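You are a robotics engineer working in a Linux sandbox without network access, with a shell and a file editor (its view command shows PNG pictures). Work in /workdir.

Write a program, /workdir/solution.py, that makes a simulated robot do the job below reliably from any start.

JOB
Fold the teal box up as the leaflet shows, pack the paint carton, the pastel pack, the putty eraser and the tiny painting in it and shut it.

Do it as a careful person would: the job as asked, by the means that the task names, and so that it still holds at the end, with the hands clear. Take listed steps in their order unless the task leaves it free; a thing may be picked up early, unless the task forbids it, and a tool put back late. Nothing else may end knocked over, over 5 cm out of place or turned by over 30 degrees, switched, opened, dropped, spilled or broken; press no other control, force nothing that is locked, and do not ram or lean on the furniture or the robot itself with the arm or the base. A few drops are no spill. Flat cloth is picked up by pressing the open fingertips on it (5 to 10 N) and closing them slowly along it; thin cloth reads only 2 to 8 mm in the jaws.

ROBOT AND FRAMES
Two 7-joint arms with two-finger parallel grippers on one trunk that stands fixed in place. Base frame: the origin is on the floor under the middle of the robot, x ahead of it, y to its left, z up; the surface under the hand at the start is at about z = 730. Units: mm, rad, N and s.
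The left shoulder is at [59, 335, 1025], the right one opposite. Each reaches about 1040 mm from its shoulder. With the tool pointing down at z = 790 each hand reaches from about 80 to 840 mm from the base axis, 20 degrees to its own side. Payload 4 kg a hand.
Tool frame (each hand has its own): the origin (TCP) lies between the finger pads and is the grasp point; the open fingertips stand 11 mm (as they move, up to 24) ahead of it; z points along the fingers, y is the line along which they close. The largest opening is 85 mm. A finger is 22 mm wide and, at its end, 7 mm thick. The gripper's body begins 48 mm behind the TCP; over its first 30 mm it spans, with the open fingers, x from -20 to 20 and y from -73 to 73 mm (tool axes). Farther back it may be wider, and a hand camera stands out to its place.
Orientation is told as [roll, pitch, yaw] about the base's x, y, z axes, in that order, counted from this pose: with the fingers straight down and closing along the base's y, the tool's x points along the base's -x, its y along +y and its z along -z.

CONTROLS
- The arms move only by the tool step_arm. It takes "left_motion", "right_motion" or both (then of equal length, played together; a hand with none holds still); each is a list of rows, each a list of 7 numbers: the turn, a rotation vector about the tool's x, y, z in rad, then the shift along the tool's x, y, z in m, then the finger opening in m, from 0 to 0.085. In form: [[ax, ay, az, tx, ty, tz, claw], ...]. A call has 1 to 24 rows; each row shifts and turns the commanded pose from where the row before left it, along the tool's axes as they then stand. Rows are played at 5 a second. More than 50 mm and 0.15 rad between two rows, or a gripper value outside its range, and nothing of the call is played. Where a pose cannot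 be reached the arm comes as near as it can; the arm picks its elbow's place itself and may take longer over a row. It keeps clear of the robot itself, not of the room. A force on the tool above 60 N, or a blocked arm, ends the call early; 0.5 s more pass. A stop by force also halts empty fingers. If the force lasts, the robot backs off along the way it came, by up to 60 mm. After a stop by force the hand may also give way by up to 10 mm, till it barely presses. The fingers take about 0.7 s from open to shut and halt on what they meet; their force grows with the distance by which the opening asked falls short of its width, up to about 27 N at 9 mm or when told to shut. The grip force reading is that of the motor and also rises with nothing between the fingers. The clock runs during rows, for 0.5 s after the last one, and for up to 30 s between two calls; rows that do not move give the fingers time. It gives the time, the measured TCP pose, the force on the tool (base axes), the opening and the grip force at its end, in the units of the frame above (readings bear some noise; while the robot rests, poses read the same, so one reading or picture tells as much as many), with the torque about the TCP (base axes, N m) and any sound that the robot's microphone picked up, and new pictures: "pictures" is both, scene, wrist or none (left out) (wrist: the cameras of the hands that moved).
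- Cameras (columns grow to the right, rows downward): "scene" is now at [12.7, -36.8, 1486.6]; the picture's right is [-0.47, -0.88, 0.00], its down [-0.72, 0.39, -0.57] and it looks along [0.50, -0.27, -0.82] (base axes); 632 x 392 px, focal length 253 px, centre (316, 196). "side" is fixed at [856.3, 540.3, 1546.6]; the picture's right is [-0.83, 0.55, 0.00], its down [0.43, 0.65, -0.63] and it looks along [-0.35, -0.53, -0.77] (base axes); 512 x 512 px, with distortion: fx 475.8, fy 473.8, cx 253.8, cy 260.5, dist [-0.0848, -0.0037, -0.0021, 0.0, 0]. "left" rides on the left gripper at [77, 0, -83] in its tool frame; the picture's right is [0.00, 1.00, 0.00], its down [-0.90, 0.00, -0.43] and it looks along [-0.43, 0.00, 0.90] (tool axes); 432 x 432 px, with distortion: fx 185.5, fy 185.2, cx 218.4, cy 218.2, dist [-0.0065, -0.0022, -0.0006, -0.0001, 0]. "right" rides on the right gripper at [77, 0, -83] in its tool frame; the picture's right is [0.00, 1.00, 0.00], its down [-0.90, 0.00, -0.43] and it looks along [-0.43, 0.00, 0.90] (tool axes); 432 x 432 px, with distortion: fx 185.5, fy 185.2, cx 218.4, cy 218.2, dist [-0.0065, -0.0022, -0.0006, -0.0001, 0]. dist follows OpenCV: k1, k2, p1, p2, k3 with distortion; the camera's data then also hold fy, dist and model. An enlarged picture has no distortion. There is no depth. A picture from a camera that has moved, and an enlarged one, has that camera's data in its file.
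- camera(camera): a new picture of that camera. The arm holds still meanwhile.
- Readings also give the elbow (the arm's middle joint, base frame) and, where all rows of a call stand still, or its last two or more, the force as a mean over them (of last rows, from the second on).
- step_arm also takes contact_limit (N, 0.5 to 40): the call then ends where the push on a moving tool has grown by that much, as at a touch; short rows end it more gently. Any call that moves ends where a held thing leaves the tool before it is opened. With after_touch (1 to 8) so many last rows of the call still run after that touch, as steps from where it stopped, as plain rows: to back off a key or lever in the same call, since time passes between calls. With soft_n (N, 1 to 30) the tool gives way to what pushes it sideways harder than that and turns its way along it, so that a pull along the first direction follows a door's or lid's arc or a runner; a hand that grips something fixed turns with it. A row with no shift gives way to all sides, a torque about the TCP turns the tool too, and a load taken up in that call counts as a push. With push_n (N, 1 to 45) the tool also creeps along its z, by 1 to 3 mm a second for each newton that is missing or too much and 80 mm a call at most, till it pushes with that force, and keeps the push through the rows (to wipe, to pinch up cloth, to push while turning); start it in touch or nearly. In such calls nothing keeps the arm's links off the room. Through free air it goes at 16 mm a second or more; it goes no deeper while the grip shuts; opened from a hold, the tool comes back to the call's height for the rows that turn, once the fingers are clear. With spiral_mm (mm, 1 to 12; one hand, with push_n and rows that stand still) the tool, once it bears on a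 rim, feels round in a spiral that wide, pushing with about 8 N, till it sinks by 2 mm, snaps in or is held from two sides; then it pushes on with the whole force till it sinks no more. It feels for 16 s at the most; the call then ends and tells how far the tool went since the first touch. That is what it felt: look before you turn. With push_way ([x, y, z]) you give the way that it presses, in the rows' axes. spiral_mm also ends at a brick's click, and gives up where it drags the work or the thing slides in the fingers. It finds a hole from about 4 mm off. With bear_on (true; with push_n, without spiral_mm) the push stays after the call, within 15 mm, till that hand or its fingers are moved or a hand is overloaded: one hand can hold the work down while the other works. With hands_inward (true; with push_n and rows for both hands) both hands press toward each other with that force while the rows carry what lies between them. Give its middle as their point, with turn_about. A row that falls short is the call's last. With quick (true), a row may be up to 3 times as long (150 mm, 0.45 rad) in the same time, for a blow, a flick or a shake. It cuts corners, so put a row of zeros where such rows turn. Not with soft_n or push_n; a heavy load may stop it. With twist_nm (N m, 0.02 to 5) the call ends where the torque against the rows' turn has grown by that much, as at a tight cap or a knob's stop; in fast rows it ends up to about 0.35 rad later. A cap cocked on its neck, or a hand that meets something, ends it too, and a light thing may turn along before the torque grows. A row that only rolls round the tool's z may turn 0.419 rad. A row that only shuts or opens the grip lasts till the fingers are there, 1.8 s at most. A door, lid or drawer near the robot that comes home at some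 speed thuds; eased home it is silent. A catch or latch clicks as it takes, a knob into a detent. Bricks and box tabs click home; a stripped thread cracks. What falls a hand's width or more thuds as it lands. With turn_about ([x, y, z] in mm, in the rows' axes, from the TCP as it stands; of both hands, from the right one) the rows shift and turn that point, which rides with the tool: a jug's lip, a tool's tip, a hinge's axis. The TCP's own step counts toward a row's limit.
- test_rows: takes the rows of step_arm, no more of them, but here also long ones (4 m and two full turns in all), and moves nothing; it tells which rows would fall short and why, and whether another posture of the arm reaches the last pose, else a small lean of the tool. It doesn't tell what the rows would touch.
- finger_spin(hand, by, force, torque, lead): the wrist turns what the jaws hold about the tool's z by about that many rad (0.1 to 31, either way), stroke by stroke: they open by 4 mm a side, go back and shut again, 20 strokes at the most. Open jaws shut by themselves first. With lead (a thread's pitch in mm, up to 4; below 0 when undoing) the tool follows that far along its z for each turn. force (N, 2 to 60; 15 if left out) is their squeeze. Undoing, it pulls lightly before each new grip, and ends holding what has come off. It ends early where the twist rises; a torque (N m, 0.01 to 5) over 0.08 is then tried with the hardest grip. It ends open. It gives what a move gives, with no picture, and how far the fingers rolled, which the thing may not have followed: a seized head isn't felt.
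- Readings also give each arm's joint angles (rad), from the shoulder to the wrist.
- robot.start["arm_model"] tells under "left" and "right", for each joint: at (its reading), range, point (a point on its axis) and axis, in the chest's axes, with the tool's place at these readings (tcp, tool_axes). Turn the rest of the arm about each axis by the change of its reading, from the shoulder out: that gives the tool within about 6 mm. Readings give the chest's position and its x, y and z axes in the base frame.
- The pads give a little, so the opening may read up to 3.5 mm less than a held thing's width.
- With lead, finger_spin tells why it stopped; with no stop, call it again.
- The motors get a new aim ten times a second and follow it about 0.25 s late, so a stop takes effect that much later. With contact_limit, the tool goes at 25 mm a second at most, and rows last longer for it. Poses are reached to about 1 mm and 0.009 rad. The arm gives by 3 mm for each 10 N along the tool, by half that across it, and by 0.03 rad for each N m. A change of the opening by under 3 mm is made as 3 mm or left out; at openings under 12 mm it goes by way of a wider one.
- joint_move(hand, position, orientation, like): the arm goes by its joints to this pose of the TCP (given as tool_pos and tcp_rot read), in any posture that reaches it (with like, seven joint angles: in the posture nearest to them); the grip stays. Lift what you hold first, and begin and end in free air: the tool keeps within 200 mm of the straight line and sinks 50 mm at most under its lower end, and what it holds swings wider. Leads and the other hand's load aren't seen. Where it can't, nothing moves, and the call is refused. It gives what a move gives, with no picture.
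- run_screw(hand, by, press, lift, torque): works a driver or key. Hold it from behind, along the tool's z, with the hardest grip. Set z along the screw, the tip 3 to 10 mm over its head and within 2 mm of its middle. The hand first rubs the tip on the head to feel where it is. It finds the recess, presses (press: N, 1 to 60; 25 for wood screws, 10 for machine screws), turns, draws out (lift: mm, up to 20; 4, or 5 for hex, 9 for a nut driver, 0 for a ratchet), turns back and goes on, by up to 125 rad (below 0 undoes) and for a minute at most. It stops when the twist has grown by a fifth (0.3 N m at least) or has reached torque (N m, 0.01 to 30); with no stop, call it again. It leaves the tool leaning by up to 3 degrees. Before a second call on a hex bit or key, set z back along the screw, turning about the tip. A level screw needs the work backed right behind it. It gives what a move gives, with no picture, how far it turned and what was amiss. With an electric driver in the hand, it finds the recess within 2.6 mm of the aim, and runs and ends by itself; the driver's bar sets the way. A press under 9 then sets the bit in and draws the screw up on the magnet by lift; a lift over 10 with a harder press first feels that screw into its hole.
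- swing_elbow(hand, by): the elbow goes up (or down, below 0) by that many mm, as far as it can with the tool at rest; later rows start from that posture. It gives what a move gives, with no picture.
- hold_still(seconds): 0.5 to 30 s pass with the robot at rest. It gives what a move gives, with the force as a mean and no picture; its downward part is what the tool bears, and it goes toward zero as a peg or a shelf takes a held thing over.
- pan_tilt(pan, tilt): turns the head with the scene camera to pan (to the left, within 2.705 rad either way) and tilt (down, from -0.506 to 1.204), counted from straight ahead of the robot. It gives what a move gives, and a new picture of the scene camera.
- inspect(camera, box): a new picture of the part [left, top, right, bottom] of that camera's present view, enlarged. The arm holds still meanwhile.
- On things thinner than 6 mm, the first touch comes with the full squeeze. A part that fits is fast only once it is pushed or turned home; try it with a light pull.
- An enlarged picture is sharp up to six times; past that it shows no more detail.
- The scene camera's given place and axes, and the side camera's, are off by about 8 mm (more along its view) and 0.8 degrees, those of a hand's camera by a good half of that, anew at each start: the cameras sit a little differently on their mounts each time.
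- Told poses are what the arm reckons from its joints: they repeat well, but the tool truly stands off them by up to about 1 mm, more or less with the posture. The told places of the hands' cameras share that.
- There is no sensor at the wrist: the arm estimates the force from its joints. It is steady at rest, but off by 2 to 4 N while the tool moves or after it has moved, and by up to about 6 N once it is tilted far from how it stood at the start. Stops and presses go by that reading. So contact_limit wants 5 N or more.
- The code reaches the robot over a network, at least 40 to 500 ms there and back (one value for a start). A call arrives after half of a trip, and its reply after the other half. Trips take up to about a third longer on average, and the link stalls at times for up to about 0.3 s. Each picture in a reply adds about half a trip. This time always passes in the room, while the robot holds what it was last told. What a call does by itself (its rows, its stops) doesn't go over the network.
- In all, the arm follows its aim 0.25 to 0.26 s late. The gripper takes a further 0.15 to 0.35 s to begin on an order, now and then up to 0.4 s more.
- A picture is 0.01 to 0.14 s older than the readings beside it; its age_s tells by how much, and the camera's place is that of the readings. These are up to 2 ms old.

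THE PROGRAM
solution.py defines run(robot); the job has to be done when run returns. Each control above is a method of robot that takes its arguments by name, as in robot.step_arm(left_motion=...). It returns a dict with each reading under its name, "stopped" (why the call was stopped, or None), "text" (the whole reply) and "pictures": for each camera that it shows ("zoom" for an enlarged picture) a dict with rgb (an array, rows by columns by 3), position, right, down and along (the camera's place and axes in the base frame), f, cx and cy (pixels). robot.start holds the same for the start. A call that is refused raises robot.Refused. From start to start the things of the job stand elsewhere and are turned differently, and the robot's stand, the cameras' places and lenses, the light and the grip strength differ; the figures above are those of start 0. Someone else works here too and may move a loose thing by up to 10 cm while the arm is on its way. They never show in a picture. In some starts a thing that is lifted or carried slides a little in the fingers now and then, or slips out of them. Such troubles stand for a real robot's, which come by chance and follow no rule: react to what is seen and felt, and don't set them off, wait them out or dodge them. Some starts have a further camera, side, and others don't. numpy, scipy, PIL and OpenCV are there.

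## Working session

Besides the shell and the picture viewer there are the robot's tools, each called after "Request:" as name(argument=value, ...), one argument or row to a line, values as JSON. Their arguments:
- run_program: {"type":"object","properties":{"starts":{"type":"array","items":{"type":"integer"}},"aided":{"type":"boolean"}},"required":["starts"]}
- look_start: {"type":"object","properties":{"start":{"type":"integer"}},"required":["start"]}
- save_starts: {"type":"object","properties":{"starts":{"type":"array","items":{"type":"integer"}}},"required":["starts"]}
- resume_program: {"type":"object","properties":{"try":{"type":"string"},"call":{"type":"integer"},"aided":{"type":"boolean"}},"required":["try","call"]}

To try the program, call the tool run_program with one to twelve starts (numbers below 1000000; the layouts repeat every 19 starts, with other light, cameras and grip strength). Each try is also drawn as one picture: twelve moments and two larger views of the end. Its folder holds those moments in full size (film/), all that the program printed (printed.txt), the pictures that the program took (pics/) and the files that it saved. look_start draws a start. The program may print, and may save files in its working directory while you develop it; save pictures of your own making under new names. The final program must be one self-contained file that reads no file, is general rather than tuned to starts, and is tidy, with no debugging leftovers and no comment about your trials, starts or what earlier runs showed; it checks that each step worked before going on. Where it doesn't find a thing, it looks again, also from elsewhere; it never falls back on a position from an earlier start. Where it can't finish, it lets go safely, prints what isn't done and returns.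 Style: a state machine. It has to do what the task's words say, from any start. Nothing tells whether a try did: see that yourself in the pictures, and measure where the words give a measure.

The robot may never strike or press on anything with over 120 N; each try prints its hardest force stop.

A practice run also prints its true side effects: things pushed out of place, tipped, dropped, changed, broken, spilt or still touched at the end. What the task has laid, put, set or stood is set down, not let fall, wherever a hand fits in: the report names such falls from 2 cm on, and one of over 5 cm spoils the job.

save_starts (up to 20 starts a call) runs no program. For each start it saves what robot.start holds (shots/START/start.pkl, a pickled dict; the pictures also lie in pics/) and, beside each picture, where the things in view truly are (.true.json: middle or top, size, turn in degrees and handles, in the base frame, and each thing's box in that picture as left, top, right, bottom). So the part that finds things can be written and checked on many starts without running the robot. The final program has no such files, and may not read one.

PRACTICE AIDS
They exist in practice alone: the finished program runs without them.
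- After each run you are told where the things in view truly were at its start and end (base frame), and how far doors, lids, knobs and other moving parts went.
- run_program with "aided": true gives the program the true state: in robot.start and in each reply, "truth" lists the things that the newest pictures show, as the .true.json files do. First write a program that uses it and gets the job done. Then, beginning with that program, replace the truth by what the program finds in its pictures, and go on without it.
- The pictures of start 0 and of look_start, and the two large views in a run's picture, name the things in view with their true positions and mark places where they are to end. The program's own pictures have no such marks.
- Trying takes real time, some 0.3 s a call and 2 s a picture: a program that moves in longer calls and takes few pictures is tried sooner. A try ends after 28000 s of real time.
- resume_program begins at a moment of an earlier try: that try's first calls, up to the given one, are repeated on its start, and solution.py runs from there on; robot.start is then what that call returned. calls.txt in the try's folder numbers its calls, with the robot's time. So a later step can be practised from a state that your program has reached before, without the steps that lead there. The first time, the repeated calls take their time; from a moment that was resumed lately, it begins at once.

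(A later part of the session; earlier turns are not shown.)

View /workdir/runs/083_start961/film.png

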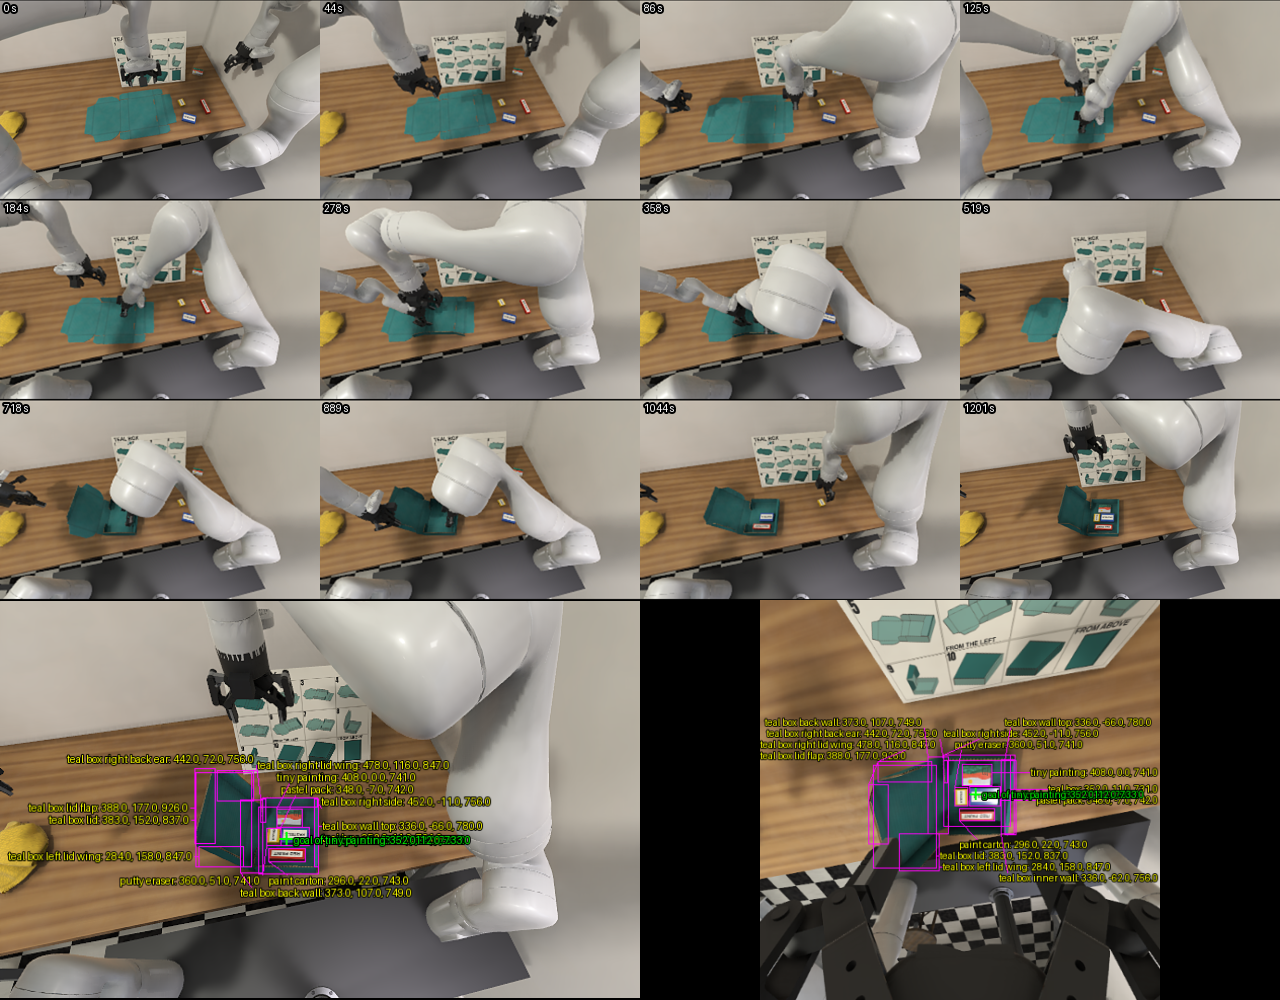

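```bash
cd /workdir; cat src/f_job.py
```

```text
# ---------------------------------------------------------------- the job

TABLE_HEIGHT = 730
HOME_POSTURE = {L: (-0.15, 0.31, -0.54, 1.42, 0.16, 1.45, 1.18),
                R: (0.78, 0.33, 0.86, 1.48, -0.27, 1.42, -1.5)}
FRONT_POSTURE = (0.92, 0.65, 0.6, 1.7, -0.55, 1.0, -0.04)
SEARCH_POINTS = (vec(560, -150, 1000), vec(650, -360, 990), vec(430, -330, 990))
ABOVE_BOX = (R, 0, -30)
MOST_VISITS = {"survey": 5, "place": 8, "sides": 18, "front_ears": 12, "front_wall": 12,
               "roll": 4, "tabs": 6, "back_ears": 7, "flap": 10, "back_wall": 6, "wing_room": 4,
               "wings": 12, "pack": 30, "search": 8, "pick": 40, "put": 25, "shut": 4,
               "recover": 10}
RESTART = {"roll": "tabs", "pick": "pack", "put": "pack"}
PLAIN = 0.5
KEPT_SHARE = 0.645
UPRIGHT = 76
WINGS = ("right wing", "left wing")
RAISED = {"lid": (-5, 30), "back wall": (0, 90)}
LOCKED_FRONT = dict.fromkeys(("left side", "right side", "left front ear", "right front ear",
                              "front wall", "wall top", "inner wall"), 89.5)
SPRUNG_FRONT = {"front wall": 52, "wall top": 40, "inner wall": 68}
SPRUNG_BACK = {"back wall": 43, "lid": 12}


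class Eyes:
    """What the wrist cameras have made out so far."""

    def __init__(self, rig):
        self.rig = rig
        self.mounts = {L: np.zeros(6), R: np.zeros(6)}
        self.casts = {L: np.zeros(2), R: np.zeros(2)}
        self.box = Box(Frame(470, 30, 0, TABLE_HEIGHT))
        self.things = {}
        self.room = None

    def view(self, hand):
        return View(self.rig.picture(hand), self.rig.pose(hand), self.mounts[hand],
                    self.casts[hand])

    def assume(self, angles):
        self.box = self.box.bent(angles)

    def calibrate(self, views, box):
        """Fit the blank and, afresh, the way the cameras sit. Returns how well it fits."""
        for mount in self.mounts.values():
            mount[:] = 0
        self.box, share = fit_frame(views, box, list(self.mounts.values()))
        return share

    def find_blank(self, views):
        """Find the flat blank, whichever way it is turned. Returns how well it fits."""
        height = self.box.frame.origin[2]
        guesses = [search_box(views, Box(Frame(470, 30, yaw, height)), 200, 40)
                   for yaw in (0, 90, 180, 270)]
        return self.calibrate(views, max(guesses, key=lambda box: self.calibrate(views, box)))

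    def track(self, view, unknown=()):
        """Update the place of the box if the picture shows it plainly. Returns how well it fits."""
        def fits(box):
            return [fit_frame([view], box, unknown=names) for names in {(), tuple(unknown)}]

        options = fits(self.box)
        if max(share for _, share in options) < 0.7:
            options += fits(search_box([view], self.box, 120, 30))
        box, share = max(options, key=lambda fit: fit[1])
        if share > PLAIN:
            self.box = box
        return share

    def measure(self, view, name, low, high, unknown):
        """Measure a crease, paying no heed to other end panels whose angle is unknown."""
        ends = [other for other in unknown if other != name and len(family([other])) == 1]
        self.assume({name: measure_crease(view, self.box, name, low, high, ends)})

    def spot(self, views, name, least):
        """Look for a thing all over the table. True if it fits somewhere at least that well."""
        cells = CELLS + Z * self.box.frame.origin[2]
        frame, fit = max((find_thing(view, THINGS[name], cells) for view in views),
                         key=lambda found: found[1])
        if fit > least:
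            self.things[name] = frame
        return fit > least

    def slot(self, name):
        return self.box.frame.within(*THINGS[name].slot)

    def spare_place(self, name):
        """A place before the box, as far from the other things as may be."""
        places = [self.box.frame.within(u, -160, THINGS[name].slot[2]) for u in (0, -50, 50)]
        gaps = [min([110, *(distance_from(frame, THINGS[other].size, place.origin)
                            for other, frame in self.things.items())]) for place in places]
        return places[np.argmax(gaps)]

    def off_slot(self, view, name):
        """How far a thing sticks out of its slot."""
        thing, slot = THINGS[name], self.slot(name)
        frame, fit = fit_thing(view, thing, slot)
        if fit < 0.25:
            return np.inf
        self.things[name] = frame
        return distance_from(slot, thing.size, frame.to_base(rim(thing.size)[0])).max()


class Job:
    """The states of the job. Each does one step, looks at the result and names the next state."""

    def __init__(self, robot):
        self.rig = Rig(robot)
        self.eyes = Eyes(self.rig)
        self.folder = Folder(self.rig, self.eyes)
        self.packer = Packer(self.rig, self.eyes)
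        self.visits = Counter()
        self.interrupted = None
        self.holding = None
        self.viewpoint = None
        self.moving = {}
        self.bend_to = {}
        self.packed = []
        self.slack = Counter()

    @property
    def angles(self):
        return self.eyes.box.angles

    @property
    def lid_slope(self):
        return self.angles["back wall"] + self.angles["lid"]

    def step(self, state):
        """Carry out a state and return the next one."""
        self.visits[state] += 1
        if self.visits[state] > MOST_VISITS[state]:
            raise GiveUp(f"the step '{state}' keeps failing")
        try:
            return getattr(self, state)()
        except Slip:
            self.eyes.things[self.packer.name] = self.packer.under_hand()
            return "pack"
        except (Jam, self.rig.robot.Refused):
            if state != "recover":
                self.interrupted = state
            return "recover"

    def recover(self):
        """After a move that was stopped, take the hands off and see how the box stands."""
        if self.rig.carrying:
            return "put"
        self.hands_off()
        if self.viewpoint is None:
            return "survey"
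        self.go_home()
        self.look()
        return RESTART.get(self.interrupted, self.interrupted)

    def hands_off(self):
        """Set down what is carried and draw both hands back, the one that holds the box last."""
        if self.rig.carrying:
            with suppress(Jam, Slip, self.rig.robot.Refused):
                self.rig.shift(R, -120 * Z, step=5, contact_limit=6)
            self.rig.carrying = False
        order = (R, L) if self.holding and self.holding[0] == L else (L, R)
        self.holding = None
        for hand in order:
            with suppress(Jam, self.rig.robot.Refused):
                self.folder.withdraw(hand)

    def go_home(self):
        """Bring both arms into their plain postures, high over the table."""
        rig, high = self.rig, self.eyes.box.frame.origin[2] + 350
        for hand in (L, R):
            with suppress(Jam):
                rig.shift(hand, (high - rig.aim[hand].p[2]) * Z)
            rig.grip(hand, 85, settle=0)
        for hand, y in ((R, -290), (L, 300)):
            rig.take_posture(hand, Pose(vec(470, y, high), down(90), 85), HOME_POSTURE[hand])

    def look(self, viewpoint=None):
        """Find the box from a hand above it, and measure the creases that were being moved."""
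        self.viewpoint = hand, u, v = viewpoint or self.viewpoint
        yaw, way = (0, 1) if hand == L else (180, -1)
        lowest = 310 if hand == L and self.angles["back wall"] > 15 else 235
        for aside, higher in ((0, 0), (50, 55), (110, 85)):
            pose = self.folder.at((u + 57 * way, v + aside * way, lowest + higher), down(yaw), 85)
            far = np.linalg.norm((self.rig.aim[hand].p - self.eyes.box.frame.origin)[:2]) > 300
            self.folder.travel(hand, leaned(hand, pose), OVER_ALL if far else 180)
            view = self.eyes.view(hand)
            # A box that is held down stays where it was, so less of it needs to show.
            if self.eyes.track(view, self.moving) > (0.3 if self.holding else PLAIN):
                for name, limits in self.moving.items():
                    self.eyes.measure(view, name, *limits, self.moving)
                self.moving = {}
                return view
        raise GiveUp("the box cannot be made out")

    def park(self, hand):
        """Take a hand out of the other one's way."""
        offset, yaw = ((0, 400, 270), 45) if hand == L else ((0, -270, 210), 90)
        pose = Pose(self.eyes.box.frame.origin + offset, down(yaw), 85)
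        self.folder.travel(hand, leaned(hand, pose), 130)

    def hold(self, hand, point, width, force, seen_from):
        """Have one hand hold the box down at a point, and the other see where it then lies."""
        if self.holding != (hand, point):
            self.let_go()
            self.park(hand)
            self.look((R if hand == L else L, 0, seen_from))
            self.holding = (hand, point)
            self.folder.hold(hand, point, FROM_FRONT if hand == R else FROM_BACK, width, force)
            self.look()

    def let_go(self):
        if self.holding:
            hand, self.holding = self.holding[0], None
            self.folder.release(hand)
            self.park(hand)

    def overbend(self, name, first, most):
        """How far to bend a crease: the farther, the more it sprang back the last time."""
        if name in self.bend_to and self.angles[name] > 55:
            first = self.bend_to[name] + (92 - self.angles[name]) / KEPT_SHARE
        self.bend_to[name] = min(first, most)
        return self.bend_to[name]

    def survey(self):
        """Find the blank, feel the table's height, calibrate the cameras and map the table."""
        rig, eyes = self.rig, self.eyes
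        x = 470 + (0, 60, -50)[(self.visits["survey"] - 1) % 3]
        high = eyes.box.frame.origin[2] + 350

        def over(y, lean=0):
            return Pose(vec(x, y, high), turn(X, lean) @ down(90), 85)

        self.go_home()
        views = []
        for left, right in ((over(420), over(-320, -10)), (over(230), over(-50))):
            rig.play({L: [left], R: [right]}, settle=2)
            views += [eyes.view(L), eyes.view(R)]
        rig.go(R, over(-290))
        if eyes.find_blank(views) < 0.6:
            return "survey"

        self.folder.travel(L, self.folder.at((0, 40, 25), down(90)), 200)
        if not rig.shift(L, -50 * Z, settle=0, contact_limit=5):
            return "survey"
        x0, y0, _ = eyes.box.frame.origin
        eyes.box = Box(Frame(x0, y0, eyes.box.frame.yaw, rig.fingertips(L)[2] - BOARD))

        middle = eyes.box.frame.to_base(BLANK_MIDDLE)
        for hand, rest, stations in ((L, 380, ((90, 200), (0, 270), (180, 310))),
                                     (R, -290, ((90, 200), (180, 310), (270, 270)))):
            target = middle + Y * np.sign(rest) * 50
            for yaw, height in stations:
                pose = Pose(target + Z * height - 65 * down(yaw)[:, 0], down(yaw), 85)
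                rig.travel(hand, leaned(hand, pose), middle[2] + 240)
                views.append(eyes.view(hand))
            rig.travel(hand, over(rest), middle[2] + 240)
        if eyes.calibrate(views, eyes.box) < 0.7:
            return "survey"
        for name in THINGS:
            eyes.spot(views[1:4:2], name, 0.2)
        eyes.room = Room(views, eyes.box, eyes.things)
        return "place"

    def place(self):
        """Slide the blank to where there is room to fold it."""
        room, frame = self.eyes.room, self.eyes.box.frame
        goal = room.work_place(frame.origin[2])
        if np.linalg.norm(goal.origin - frame.origin) < 8 and abs(wrap(goal.yaw - frame.yaw)) < 2:
            return "sides"
        contacts, frames = room.best_hold(room.way(frame, goal))
        self.folder.slide(contacts, frames)
        self.eyes.box = self.eyes.box.placed(frames[-1])
        self.rig.travel(R, Pose(vec(470, -290, frame.origin[2] + 250), down(90), 85), 0)
        middle = frames[-1].to_base(BLANK_MIDDLE)
        self.rig.travel(L, leaned(L, Pose(middle + vec(0, 65, 300), down(90), 85)), 0)
        return "place" if self.eyes.track(self.eyes.view(L)) > PLAIN else "survey"

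    def fold_side(self, name):
        """Raise a side off the table or, if it is raised, bend it on."""
        panel, folder = PANELS[name], self.folder
        far = panel.out[0] > 0
        self.hold(R, (-55 if far else 35, 0), 50, 42, 80)
        start = panel.hinge + panel.out * (span(name) + 17)
        axes = folder.within_reach(L, start, down(90 if far else 0))
        if self.angles[name] < 20:
            self.moving = {name: (0, 70)}
            folder.lift(L, name, axes, 75)
        else:
            ears = [key for key, other in PANELS.items() if other.parent == name]
            self.moving = {name: (0, 115), **dict.fromkeys(ears, (-40, 0))}
            folder.bend(L, name, axes, self.angles[name] - 12, self.overbend(name, 147, 156), 12)
        self.look()

    def sides(self):
        for name in ("right side", "left side"):
            if self.angles[name] < 78:
                self.fold_side(name)
                return "sides"
        return "front_ears"

    def front_ears(self):
        self.hold(L, (0, 50), 85, 40, 0)
        for side, ear in (("right side", "right front ear"), ("left side", "left front ear")):
            if self.angles[ear] > 78 and self.angles[side] > 79:
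                continue
            axes = self.folder.within_reach(R, 1.5 * PANELS[side].hinge + 40 * Z, down(90))
            if self.angles[ear] <= 78:
                self.moving = {side: (50, 110), ear: (-40, 120)}
                self.folder.swing_ear(R, ear, down(90), self.overbend(ear, 152, 165))
                self.eyes.assume({ear: 86})
                self.look()
            # The swing of the ear forces its side outward.
            if self.angles[side] < 84:
                self.moving = {side: (50, 110)}
                self.folder.bend(R, side, axes, 55, 95, 5)
                self.look()
            return "front_ears"
        return "front_wall"

    def face_front(self):
        """Hold the box with the left hand and bring the right one before it, elbow inward."""
        self.hold(L, (0, 50), 85, 40, 0)
        ready = self.folder.at((0, -190, 130), down(180))
        self.folder.travel(R, ready)
        self.rig.take_posture(R, ready, FRONT_POSTURE)

    def front_wall(self):
        """Raise the inner wall off the table, and draw the front wall up by it."""
        if self.angles["front wall"] >= 20:
            return "roll"
        self.face_front()
        if self.angles["inner wall"] < 25:
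            self.moving = {"inner wall": (0, 100)}
            self.folder.lift(R, "inner wall", down(180), 95)
        else:
            self.moving = {"front wall": (0, 60), "inner wall": (0, 90)}
            if self.folder.raise_front():
                self.moving["front wall"] = (22, 60)
        self.look()
        return "front_wall"

    def roll(self):
        """Roll the front wall over the ears and bring its tabs into their slots."""
        self.face_front()
        self.moving = {"front wall": (22, 95)}
        self.rig.clicks = 0
        if self.folder.roll_front():
            self.folder.seat_front()
            self.holding = None
            self.park(L)
        else:
            self.folder.withdraw(R)
        return "tabs"

    def front_locked(self):
        """See whether the front wall stands by itself."""
        self.eyes.assume(LOCKED_FRONT)
        self.moving = {"front wall": (22, 95)}
        self.look()
        locked = self.angles["front wall"] > UPRIGHT
        self.eyes.assume(LOCKED_FRONT if locked else SPRUNG_FRONT)
        return locked

    def tabs(self):
        """Press the wall top level, and over each tab too unless both were heard to click."""
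        if not self.front_locked():
            return "roll"
        for u in (0,) if self.rig.clicks >= 2 else (-57, 57, 0):
            self.folder.press_front(u)
        return "back_ears" if self.front_locked() else "roll"

    def back_ears(self):
        self.hold(R, (0, -25), 85, 40, 150)
        for name in ("right back ear", "left back ear"):
            if self.angles[name] < 75:
                self.moving = {name: (-40, 120)}
                axes = self.folder.within_reach(L, (-130, 115, 14), down(0))
                self.folder.swing_ear(L, name, axes, self.overbend(name, 152, 165))
                self.look()
                return "back_ears"
        return "flap"

    def flap(self):
        if self.angles["flap"] > 30:
            return "back_wall"
        self.hold(R, (0, 215), 70, 34, 295)
        self.moving = {"flap": (0, 90)}
        self.folder.lift(L, "flap", down(0), 90)
        self.look()
        return "flap"

    def back_wall(self):
        """Raise the back wall and the lid, till the wings stand high enough to be taken."""
        if self.lid_slope > 47:
            return "wing_room"
        self.hold(R, (0, -25), 85, 30, 150)
        self.moving = RAISED
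        if self.lid_slope < 28:
            self.folder.raise_back()
        self.folder.push_back()
        self.folder.set_back(28 + 5 * self.visits["back_wall"])
        self.eyes.assume(SPRUNG_BACK)
        self.look()
        return "back_wall"

    def wing_room(self):
        """Slide the box along until the left hand can reach round both wings."""
        def moved(distance):
            return self.eyes.box.placed(self.eyes.box.frame.within(0, distance, 0))

        def reach(box):
            return min(reach_margin(L, wing_pinch(box, wing, 0)) for wing in WINGS)

        distance = max(range(0, 211, 10), key=lambda x: min(0, reach(moved(x))))
        self.park(L)
        self.let_go()
        if distance:
            self.folder.push_along(distance)
            self.eyes.box = moved(distance)
        self.moving = {"back wall": (0, 60)}
        return "wings"

    def wings(self):
        """Turn each wing of the raised lid half in, then squeeze it on so that it stays."""
        for wing in WINGS:
            if self.angles[wing] < 81:
                if self.lid_slope < 38:
                    return "back_wall"
                self.hold(R, (0, -25), 85, 40, 150)
                if self.angles[wing] < 42:
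                    self.moving = {"back wall": (0, 60), wing: (0, 75)}
                    self.folder.turn_wing(wing)
                else:
                    self.moving = {"back wall": (0, 60), wing: (44, 115)}
                    self.folder.clamp_wing(wing, self.overbend(wing, 154, 161))
                self.look()
                return "wings"
        self.park(L)
        self.let_go()
        return "pack"

    def waiting(self):
        return [name for name in THINGS if name not in self.packed]

    def pack(self):
        """See which of the things that were set down lie where they should."""
        self.moving = {"back wall": (0, 90)}
        view = self.look(ABOVE_BOX)
        self.packed = [name for name in self.packed
                       if self.eyes.off_slot(view, name) < self.slack[name]]
        return "pick" if self.waiting() else "shut"

    def search(self):
        """Look for the next thing from several places over the table and the box."""
        eyes, views = self.eyes, []
        aside = vec(*(40 * ray(110 * self.visits["search"])), 0)
        for point in (eyes.box.frame.to_base((57, -30, 235)), *SEARCH_POINTS):
            self.rig.travel(R, leaned(R, Pose(point + aside, down(180), 85)), point[2])
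            views.append(eyes.view(R))
        return "pick" if eyes.spot(views, self.waiting()[0], 0.2) else "search"

    def pick(self):
        eyes, (name, *others) = self.eyes, self.waiting()
        if name not in eyes.things:
            return "search"
        view = self.packer.hover(name, eyes.room.best_grasp(name, eyes.things, eyes.box))
        expected = eyes.things.pop(name)
        for other in others:
            eyes.spot([view], other, 0.65)
        if not eyes.spot([view], name, 0.5):
            return "search"
        if np.linalg.norm(eyes.things[name].origin - expected.origin) > 25:
            return "pick"
        grasp = eyes.room.best_grasp(name, eyes.things, eyes.box)
        return "put" if self.packer.take(name, grasp) else "pack"

    def put(self):
        """Set the thing in its slot or, held the wrong way or finding no room, before the box."""
        eyes, packer, name = self.eyes, self.packer, self.packer.name
        eyes.things.pop(name, None)
        slot, spare = eyes.slot(name), eyes.spare_place(name)
        packer.carry(spare)
        if packer.side == THINGS[name].grip_side:
            packer.check_grip()
            self.rig.go(R, *(packer.over(x, OVER_WALLS) for x in (spare, slot)), step=25, settle=2)
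            if packer.set_down(slot):
                self.packed.append(name)
                self.slack[name] += 10
                return "pack"
            packer.carry(spare)
        return "pack" if packer.set_down(spare) else "put"

    def shut(self):
        folder = self.folder
        self.moving = {"back wall": (20, 92), "lid": (0, 95)}
        folder.back_front()
        folder.push_back()
        folder.roll_lid()
        folder.leave_front()
        self.eyes.assume({"back wall": 90, "lid": 68})
        self.moving = {"lid": (40, 90)}
        self.look((R, 0, -150))
        self.moving = {"back wall": (20, 92), "lid": (0, 95)}
        folder.tuck_flap()
        folder.press_lid()
        self.park(L)
        self.eyes.assume({"back wall": 88, "lid": 92, "flap": 86})
        self.moving = {"lid": (0, 95)}
        self.look((R, 150, 0))
        self.park(R)
        return "done" if self.angles["lid"] > 85 else "shut"

    def undone(self):
        steps = [] if self.visits["pack"] else ["folding the box"]
        return [*steps, *("packing the " + name for name in self.waiting()), "shutting the box"]


def run(robot):
    job = Job(robot)
    state = "survey"
    try:
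        while state != "done":
            state = job.step(state)
    except GiveUp as reason:
        job.hands_off()
        print(f"Stopped because {reason}. Not done: {', '.join(job.undone())}.")
```

```bash
cd /workdir; cat src/e_folder.py
```

```text
# ---------------------------------------------------------------- handling the card

CLAMP_STAGES = [(-35, 16, 24), (-15, 16, 24), (0, 13, 27), (10, 7, 28), (21, 2, 26)]


def ray(angle):
    """A direction across the box, as (v, z): 0 points to the lid and 90 up."""
    return vec(cos(angle), sin(angle))


def on_inner_wall(wall, top, inner, distance):
    """A point (v, z) on the outer face of the inner wall, for the angles of its three creases."""
    angles = 180 - np.cumsum([wall, top, inner])
    return (vec(-81.6, BOARD / 2) + 48.1 * ray(angles[0]) + 6.8 * ray(angles[1])
            + distance * ray(angles[2]) + BOARD / 2 * ray(angles[2] + 90))


def on_lid(wall, lid, distance):
    """A point (v, z) on the outer face of the lid, for the angles of its two creases."""
    return (vec(81.5, BOARD / 2) + 48.2 * ray(wall) + distance * ray(wall + lid)
            + BOARD / 2 * ray(wall + lid - 90))


def along_lid(wing, tilt):
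    """Tool axes that point down the lid toward its crease, tilted out to clear the flap."""
    side = PANELS[wing].out[0]
    return turn(Z, -side * tilt) @ turn(X, -90) @ down(90 + 90 * side)


def wing_pinch(box, wing, angle, width=0):
    """The pose that has the top of a wing between the pads, with the wing at an angle."""
    point = PANELS[wing].hinge + 27 * PANELS[wing].out + 35 * Y
    return box.bent({wing: angle}).tip(wing, point, along_lid(wing, 17), width)


def wing_clamp(box, wing, depth, behind, before):
    """The pose with the pads behind and before the lid, at a depth past the crease of a wing."""
    axes = along_lid(wing, np.interp(depth, [-30, 15], [3, 20]))
    point = PANELS[wing].hinge + 30 * Y + (before - behind) / 2 * Z - depth * PANELS[wing].out
    return box.tip("lid", point + 11 * axes[:, 0], axes, before + behind)


class Folder:
    """The moves that hold, slide and bend the box, wherever it was last seen."""

    def __init__(self, rig, eyes):
        self.rig = rig
        self.eyes = eyes
        self.lifts = Counter()

    @property
    def frame(self):
        return self.eyes.box.frame

    def at(self, point, axes, width=0):
        return self.frame.tip(point, axes, width)

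    def jaws(self, u, first, second, yaw):
        """The pose with the pads' ends at two points (v, z), the one with less v first."""
        dv, dz = second - first
        axes = turn(X, np.degrees(np.arctan2(dz, dv))) @ down(yaw)
        return self.at((u, *(first + second) / 2), axes, np.hypot(dv, dz))

    def within_reach(self, hand, point, axes, limit=25):
        """The tool axes, leaned along the box if the point cannot be reached otherwise."""
        pose = leaned(hand, self.at(point, axes), self.frame.axes[:, 0], limit)
        return self.frame.axes.T @ pose.axes

    def travel(self, hand, pose, height=130):
        self.rig.travel(hand, pose, self.frame.origin[2] + height)

    def tip_height(self, hand):
        return self.rig.fingertips(hand)[2] - self.frame.origin[2]

    def follow(self, hand, path, corrections=2, **options):
        """Go along a path and make up at its end for what the arm gives under load."""
        self.rig.go(hand, *path, settle=2, **options)
        for _ in range(corrections):
            self.rig.shift(hand, np.clip(path[-1].p - self.rig.pose(hand).p, -5, 5), settle=2)

    def bear_down(self, hand, force):
        """Keep pressing straight down, giving way sideways so as not to drag the box.

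        An outstretched arm may not manage the whole force; then it presses with less.
        """
        way = (self.rig.aim[hand].axes.T @ -Z).tolist()
        for push in range(force, force - 16, -5):
            with suppress(Jam):
                self.rig.go(hand, self.rig.aim[hand], settle=10, push_n=push, push_way=way,
                            soft_n=3, bear_on=True)
                return
        raise Jam("the hand cannot bear down")

    def hold(self, hand, point, axes, width, force):
        """Press a flat panel on the table."""
        axes = self.within_reach(hand, (*point, 0), axes, 20)
        self.travel(hand, self.at((*point, BOARD + 2 + lead(axes, -Z)), axes, width))
        self.bear_down(hand, force)

    def ease_off(self, hand):
        self.rig.sync(hand)
        self.rig.shift(hand, Z * (0.5 * max(0, self.rig.force(hand)[2]) + 2), step=5, settle=0)

    def release(self, hand):
        """Ease a pressing hand off and raise it."""
        self.ease_off(hand)
        self.rig.shift(hand, 30 * Z)
        self.rig.sync(hand)

    def withdraw(self, hand):
        """Open fingers that pinch something, and draw the hand back along them."""
        rig = self.rig
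        self.ease_off(hand)
        if rig.width(hand) > rig.aim[hand].width + 1.5:
            rig.grip(hand, 85 if rig.width(hand) < 20 else min(85, rig.width(hand) + 15), settle=6)
        back = -rig.aim[hand].axes[:, 2]
        rig.shift(hand, 20 * back, step=4, settle=0)
        rig.shift(hand, back * np.clip((190 - self.tip_height(hand)) / max(back[2], 0.1), 0, 260))

    def slide(self, contacts, frames):
        """Take the flat blank between the hands by two opposite edges and slide it along."""
        def poses(stages):
            return {hand: [contact_pose(hand, frame, contact, gap, height)
                           for frame, gap, height in stages] for hand, contact in contacts.items()}

        start, end = frames[0], frames[-1]
        for hand, path in poses([(start, 10, 110)]).items():
            self.travel(hand, path[0], 180)
        self.rig.play(poses([(start, 10, 10)]))
        self.rig.play(poses([(start, 10, -1), (start, -3, -1)]), step=5, settle=2)
        self.rig.play(poses([(frame, -3, -1) for frame in frames[1:]]), step=10, settle=2)
        self.rig.play(poses([(end, 8, 0), (end, 8, 110)]))

    def lift(self, hand, name, axes, angle):
        """Raise a flat panel by the friction of a fingertip that pushes against its edge.

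        Each further attempt meets the edge at another slant, in case the finger rode over it.
        """
        axes = turn(Z, (0, 3, -3)[self.lifts[name] % 3]) @ axes
        self.lifts[name] += 1
        rig, out, length = self.rig, PANELS[name].out, span(name)
        crease = PANELS[name].hinge * (1, 1, 0) + out * lead(axes, -out)

        def at(distance, height):
            return self.at(crease + out * distance + Z * height, axes)

        self.travel(hand, at(length + 5, lead(axes, -Z) + 5))
        rig.shift(hand, -9 * Z, settle=0, contact_limit=5)
        free, way = rig.force(hand), self.frame.axes @ out
        level = min(self.tip_height(hand), lead(axes, -Z)) - 1
        rig.go(hand, at(length + 5, level), at(length - 4, level), step=3)
        edge = rig.pose(hand).p
        for _ in range(8):
            push, weight = np.array([way, Z]) @ (rig.force(hand) - free)
            if push - 0.45 * max(weight, 0) > 17 or (edge - rig.pose(hand).p) @ way > 12:
                break
            rig.shift(hand, -way * np.clip((19.5 - push) / 2, 1, 4) + Z * np.clip(weight / 3, 0, 3))
        start = rig.aim[hand]
        radius = length - (rig.pose(hand).p - start.p) @ way
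        rig.go(hand, *(start._replace(p=start.p + radius * (way * (cos(a) - 1) + Z * sin(a))
                                      + Z * min(a / 2, 4))
                       for a in (2, 4, 6, 9, 12, 16, *np.linspace(20, angle, 12))))
        top = length * sin(angle) + 8
        rig.go(hand, at(length * cos(angle) + 8, top), at(length + 6, top), step=10)

    def sweep(self, name, axes, first, last):
        """Poses in which the shut fingers stand against the back of a panel as it turns."""
        panel, length = PANELS[name], span(name)
        fingers = FINGERS @ axes.T
        poses = []
        for angle in np.linspace(first, last, int(abs(last - first) / 8) + 2):
            overlap = np.interp(angle, [90, 140], [18, 13])
            edge = length * sin(angle) - BOARD / 2 * cos(angle)
            height = edge - overlap * (1 if angle < 90 else sin(angle))
            height = max(height, 1.5 + lead(axes, -Z))
            near = fingers[fingers[:, 2] + height <= max(edge, 2) + 0.5]
            distance = np.max(((height + near[:, 2]) * cos(angle) + BOARD / 2) / sin(angle)
                              - near @ panel.out)
            poses.append(self.at(panel.hinge + panel.out * distance + Z * height, axes))
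        return poses

    def bend(self, hand, name, axes, first, last, seconds):
        """Push a raised panel on to an angle and keep it there while the crease sets."""
        path = self.sweep(name, axes, first, last)
        outside = path[0].p + 6 * self.frame.axes @ PANELS[name].out
        self.travel(hand, path[0]._replace(p=outside), 100)
        self.follow(hand, path, step=8)
        self.rig.wait(seconds)
        self.rig.go(hand, *self.sweep(name, axes, last, min(75, last - 20)), step=10)
        self.rig.shift(hand, 50 * Z)

    def swing_ear(self, hand, name, axes, last):
        """Sweep an ear of a standing side inward and keep it there while the crease sets."""
        side, end = PANELS[PANELS[name].parent], PANELS[name]
        crease = side.hinge * (1, 0, 0) + end.hinge * (0, 1, 0) + 14 * Z
        fingers = FINGERS[FINGERS[:, 2] > -34] @ axes.T

        def at(angle, gap=0):
            along = end.out * cos(angle) - side.out * sin(angle)
            behind = end.out * sin(angle) + side.out * cos(angle)
            depth = fingers @ behind
            contact = np.average(fingers @ along, weights=np.exp((depth.min() - depth) / 1.5))
            return self.at(crease + along * (36 - contact)
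                           + behind * (BOARD / 2 + gap - depth.min()), axes)

        first = min(-25, self.eyes.box.angles[name] - 10)
        self.travel(hand, at(first, 10), 100)
        self.follow(hand, [at(angle) for angle in np.linspace(first, last, 18)])
        self.rig.wait(12)
        self.rig.go(hand, *(at(angle) for angle in np.linspace(last, 70, 8)))
        self.rig.shift(hand, 60 * Z)

    def pinch(self, hand, crease, outward, axes):
        """Take a half-raised panel by its faces just above its crease, and stand it upright."""
        def at(distance, height, width):
            return self.at((0, crease + outward * distance, height), axes, width)

        self.travel(hand, at(9, 70, 70), 100)
        self.rig.go(hand, at(9, 12, 70))
        self.rig.go(hand, at(2.5, 12, 40), at(0, 12, 15), at(0, 12, 0), settle=4)
        return self.rig.width(hand) > 1.5

    def raise_front(self):
        """Draw the front wall up by the inner wall."""
        def at(angle):
            lean = np.interp(angle, [30, 65], [0, 24])
            point = vec(-81.6, BOARD / 2) + 54.9 * ray(180 - angle) + 10.5 * ray(90 - lean)
            return self.at((0, *point), turn(X, -lean) @ down(180))

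        if self.pinch(R, -136.5, -1, down(180)):
            self.rig.go(R, *(at(angle) for angle in range(5, 66, 5)), step=5)
            self.rig.wait(5)
        held = self.rig.width(R) > 1.5
        self.rig.grip(R, 50)
        self.rig.shift(R, 60 * Z)
        return held

    def roll_front(self):
        """Roll the inner wall over the ears between the jaws. True if they shut on both walls."""
        u, across = 45, ray(30)
        path = []
        for wall, inner, width, gap in ((25, 48, 0.01, 22), (35, 48, 0.01, 14), (45, 48, 0.01, 10),
                                        (60, 52, 15, 7), (72, 62, 36, 5), (82, 72, 42, 2),
                                        (90, 82, 42, 0)):
            pad = on_inner_wall(wall, inner / 10, inner, 29) - gap * across
            path.append(self.jaws(u, pad - width * across, pad, 180))
        self.travel(R, path[0], 130)
        self.rig.go(R, *path[1:], step=6)
        path = []
        for total in range(95, 156, 10):
            outer = vec(-83.1, np.interp(total, [90, 115, 160], [43, 36, 20]))
            inner = min(total - 10, 100)
            path.append(self.jaws(u, outer, on_inner_wall(90, total - inner, inner, 32), 180))
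        self.rig.go(R, *path, step=3, swing=2.3, settle=2)
        self.rig.go(R, self.at((u, -74, 14), down(180), 18), step=3, settle=2)
        self.rig.go(R, self.at((u, -78, 14), down(180)), settle=4)
        return self.rig.width(R) < 24

    def seat_front(self):
        """Press the wall top down while the other hand draws the tabs into their slots."""
        self.release(L)
        self.rig.go(L, self.at((-30, 50, 110), FROM_BACK))
        self.rig.go(L, *(self.at(point, FROM_CORNER)
                         for point in ((-35, -25, 110), (-45, -81.5, 85), (-45, -81.5, 64))))
        self.rig.shift(L, -14 * Z, settle=0, contact_limit=5)
        self.bear_down(L, 42)
        self.rig.shift(R, -7.5 * Z, step=1.5)
        self.rig.wait(12)
        self.rig.sync(R)
        self.rig.grip(R, 30, settle=10)
        self.rig.shift(R, 70 * Z)
        self.release(L)

    def press_front(self, u):
        """Press the top of the locked front wall level."""
        self.travel(R, self.at((u, -78, 62), down(90)), 110)
        self.rig.shift(R, -14 * Z, settle=0, contact_limit=5)
        self.bear_down(R, 44)
        self.rig.wait(10)
        self.release(R)

    def raise_back(self):
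        """Draw the lid and the back wall up by the flap."""
        def at(angle, pull):
            lean = np.interp(angle, [30, 62], [0, 25])
            point = vec(81.5, BOARD / 2) + (200.6 + pull) * ray(angle) + 10.5 * ray(90 + lean)
            return self.at((0, *point), turn(X, lean) @ down(0))

        if self.pinch(L, 282.1, 1, down(0)):
            self.rig.go(L, *(at(angle, min(3, angle / 5)) for angle in range(2, 63, 4)), step=12)
            self.rig.go(L, *(at(angle, 0) for angle in range(55, 29, -5)), step=12)
        self.rig.grip(L, 60)
        self.rig.shift(L, 50 * Z)

    def behind_lid(self, point):
        return self.at((0, *(point - 7 * ray(120))), turn(X, -60) @ down(180))

    def push_back(self):
        """Reach under the raised lid and push the back wall upright, close to its top."""
        crease = vec(81.5, BOARD / 2)
        self.travel(L, self.at((0, 340, 170), turn(X, -25) @ down(180)), 260)
        self.rig.go(L, self.behind_lid(crease + 250 * ray(20)))
        self.rig.go(L, *(self.behind_lid(crease + 180 * ray(angle))
                         for angle in (20, 30, 38, 46, 54, 62)), step=15)
        self.rig.go(L, *(self.behind_lid(on_lid(wall, 15, distance))
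                         for wall, distance in ((55, 100), (65, 65), (78, 35), (90, 15))), step=10)

    def set_back(self, lid):
        """Keep the back wall upright and the lid tipped by an angle while both creases set."""
        self.follow(L, [self.behind_lid(on_lid(90, lid, 36))], 1, step=5)
        self.rig.wait(10)
        self.rig.go(L, *map(self.behind_lid, (on_lid(65, 15, 40), vec(200, 90), vec(290, 110))),
                    self.at((0, 340, 150), turn(X, -35) @ down(180)), step=15)

    def push_along(self, distance):
        """Slide the open box toward its lid, with two fingers against the front wall."""
        self.travel(R, self.at((0, -110, 30), FROM_FRONT, 85), 100)
        self.rig.go(R, self.at((0, distance - 93, 30), FROM_FRONT, 85), step=8)
        self.rig.go(R, self.at((0, distance - 115, 60), FROM_FRONT, 85))

    def way_out(self, wing, pose):
        """Back along the fingers and then up; over the far wing the wrist has to straighten."""
        near = leaned(L, pose._replace(p=pose.p - 70 * pose.axes[:, 2]))
        axes = down(hand_yaw(L, pose.axes)) if wing == "right wing" else near.axes
        height = self.frame.origin[2] + 250 - axes[2, 2] * tip_length(pose.width)
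        return near, leaned(L, Pose(vec(*near.p[:2], height), axes, pose.width))

    def come_to_wing(self, wing, pose):
        near, high = self.way_out(wing, pose)
        self.travel(L, high, 250)
        self.rig.go(L, near, pose, step=15)

    def leave_wing(self, wing):
        self.rig.go(L, *self.way_out(wing, self.rig.aim[L]), step=15)

    def turn_wing(self, wing):
        """Take a wing of the raised lid by its faces and turn it in."""
        box = self.eyes.box
        first = box.angles[wing]
        self.come_to_wing(wing, wing_pinch(box, wing, first, 45))
        self.rig.go(L, wing_pinch(box, wing, first), settle=5)
        if self.rig.width(L) > 1.5:
            self.rig.go(L, *(wing_pinch(box, wing, x) for x in np.linspace(first, 98, 20)))
            self.rig.wait(10)
            self.rig.go(L, *(wing_pinch(box, wing, x) for x in np.linspace(98, 58, 8)))
        self.rig.grip(L, 40, settle=4)
        self.leave_wing(wing)

    def clamp_wing(self, wing, angle):
        """Slide the jaws over a half-turned wing, and squeeze it to the lid till it has set."""
        box, depth = self.eyes.box, CLAMP_STAGES[-1][0]
        gap = ((depth - 1) * sin(angle) + BOARD / 2) / -cos(angle)
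        first, *path = (wing_clamp(box, wing, *stage) for stage in CLAMP_STAGES)
        shut = wing_clamp(box, wing, depth, 2, gap)
        self.come_to_wing(wing, first)
        self.follow(L, [*path, shut._replace(width=path[-1].width)], 1, step=4)
        self.rig.grip(L, shut.width, settle=4)
        self.rig.wait(12)
        self.rig.go(L, wing_clamp(box, wing, depth, 2, 26), wing_clamp(box, wing, 0, 12, 50),
                    step=4, settle=3)
        self.leave_wing(wing)

    def back_front(self):
        """Stand the fingers before the front wall, so that the box cannot slide off."""
        self.travel(R, self.at((0, -110, 38), FROM_FRONT), 100)
        self.rig.go(R, self.at((0, -93, 38), FROM_FRONT), step=8)

    def leave_front(self):
        self.rig.go(R, self.at((0, -103, 38), FROM_FRONT), step=1.5)
        self.rig.go(R, self.at((0, -135, 45), FROM_FRONT))

    def lid_jaws(self, angle, distance, height):
        """One pad behind the upright back wall and the other on the lid."""
        return self.jaws(0, on_lid(90, angle, distance), vec(84, height), 180)

    def roll_lid(self):
        """Tip the lid forward between the jaws until its flap hangs over the front wall."""
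        stages = ((25, 42, 38), (40, 41, 36), (50, 40, 36), (60, 40, 38), (66, 60, 40),
                  (70, 75, 40))
        self.follow(L, [self.lid_jaws(*stage) for stage in stages], 1, step=4, swing=3)

    def tuck_flap(self):
        """Push the flap in behind the front wall and roll the lid down with it."""
        crease = vec(81.5, 49.6) + 152.4 * ray(160)
        path = []
        for angle in range(40, 101, 10):
            v, z = crease + 40 * ray(160 + angle) + BOARD / 2 * ray(70 + angle)
            path.append(self.at((0, v - 11, max(53, z - 8)), down(90)))
        self.follow(L, [self.lid_jaws(70, 75, 40)], 1)
        self.rig.go(R, self.at((0, -135, 78), down(90)))
        self.follow(R, [*path, self.at((0, -81.5, 53), down(90))], 1, step=4)
        for angle in (76, 82, 86, 90):
            self.rig.go(L, self.lid_jaws(angle, 74, 38), step=3, settle=2)
        self.rig.go(R, self.at((0, -92, 55), down(90)), step=2)

    def press_lid(self):
        self.travel(R, self.at((0, -55, 70), down(90)), 115)
        self.rig.go(R, self.at((0, -55, 49), down(90)), step=5, settle=2)
        self.rig.wait(8)
        self.rig.shift(L, self.frame.axes @ vec(0, 20, 60))
        self.rig.shift(R, 60 * Z)
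```

```bash
cd /workdir; tail -75 runs/083_start961/calls.txt | cut -c1-220; ls runs/083_start961/pics | tail -30
```

```text
391 1030.4 s step_arm
392 1032.5 s step_arm
393 1034.6 s step_arm
394 1038.7 s step_arm
395 1038.9 s camera
396 1043.5 s step_arm
397 1043.7 s camera
398 1045.4 s step_arm
399 1048.5 s step_arm
400 1050.6 s step_arm
401 1052.0 s step_arm
402 1054.8 s step_arm
403 1055.0 s camera
404 1058.3 s step_arm
405 1060.7 s step_arm
406 1063.9 s step_arm
407 1066.0 s step_arm
408 1068.0 s step_arm
409 1071.9 s step_arm
410 1072.1 s camera
411 1078.0 s step_arm
412 1078.1 s camera
413 1079.8 s step_arm
414 1082.9 s step_arm
415 1085.2 s step_arm
416 1086.7 s step_arm
417 1091.0 s step_arm
418 1091.2 s camera
419 1094.2 s step_arm
420 1096.5 s step_arm
421 1099.6 s step_arm
422 1101.7 s step_arm
423 1103.8 s step_arm
424 1106.0 s step_arm
425 1106.2 s camera
426 1111.0 s step_arm
427 1112.5 s step_arm
428 1117.6 s step_arm
429 1119.5 s step_arm
430 1123.6 s step_arm
431 1128.2 s step_arm
432 1133.7 s step_arm
433 1135.0 s step_arm
434 1137.2 s step_arm
435 1139.1 s step_arm
436 1143.4 s step_arm
437 1143.6 s camera
438 1145.2 s step_arm
439 1146.4 s step_arm
440 1150.8 s step_arm
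441 1155.8 s step_arm
442 1157.1 s step_arm
443 1158.6 s step_arm
444 1160.1 s step_arm
445 1161.4 s step_arm
446 1162.7 s step_arm
447 1164.8 s step_arm
448 1166.2 s step_arm
449 1168.4 s step_arm
450 1177.1 s hold_still
451 1178.4 s step_arm
452 1179.7 s step_arm
453 1184.6 s step_arm
454 1188.5 s step_arm
455 1188.7 s camera
456 1190.8 s step_arm
457 1191.0 s camera
458 1193.0 s step_arm
459 1193.2 s camera
460 1194.5 s step_arm
461 1196.2 s step_arm
462 1197.3 s step_arm
463 1198.2 s step_arm
464 1199.8 s step_arm
465 1200.9 s step_arm
425_right.json
425_right.png
432_right.json
432_right.png
434_right.json
434_right.png
440_right.json
440_right.png
447_right.json
447_right.png
450_right.json
450_right.png
456_right.json
456_right.png
463_right.json
463_right.png
465_right.json
465_right.png
471_right.json
471_right.png
479_right.json
479_right.png
491_right.json
491_right.png
510_right.json
510_right.png
512_right.json
512_right.png
514_right.json
514_right.png
```

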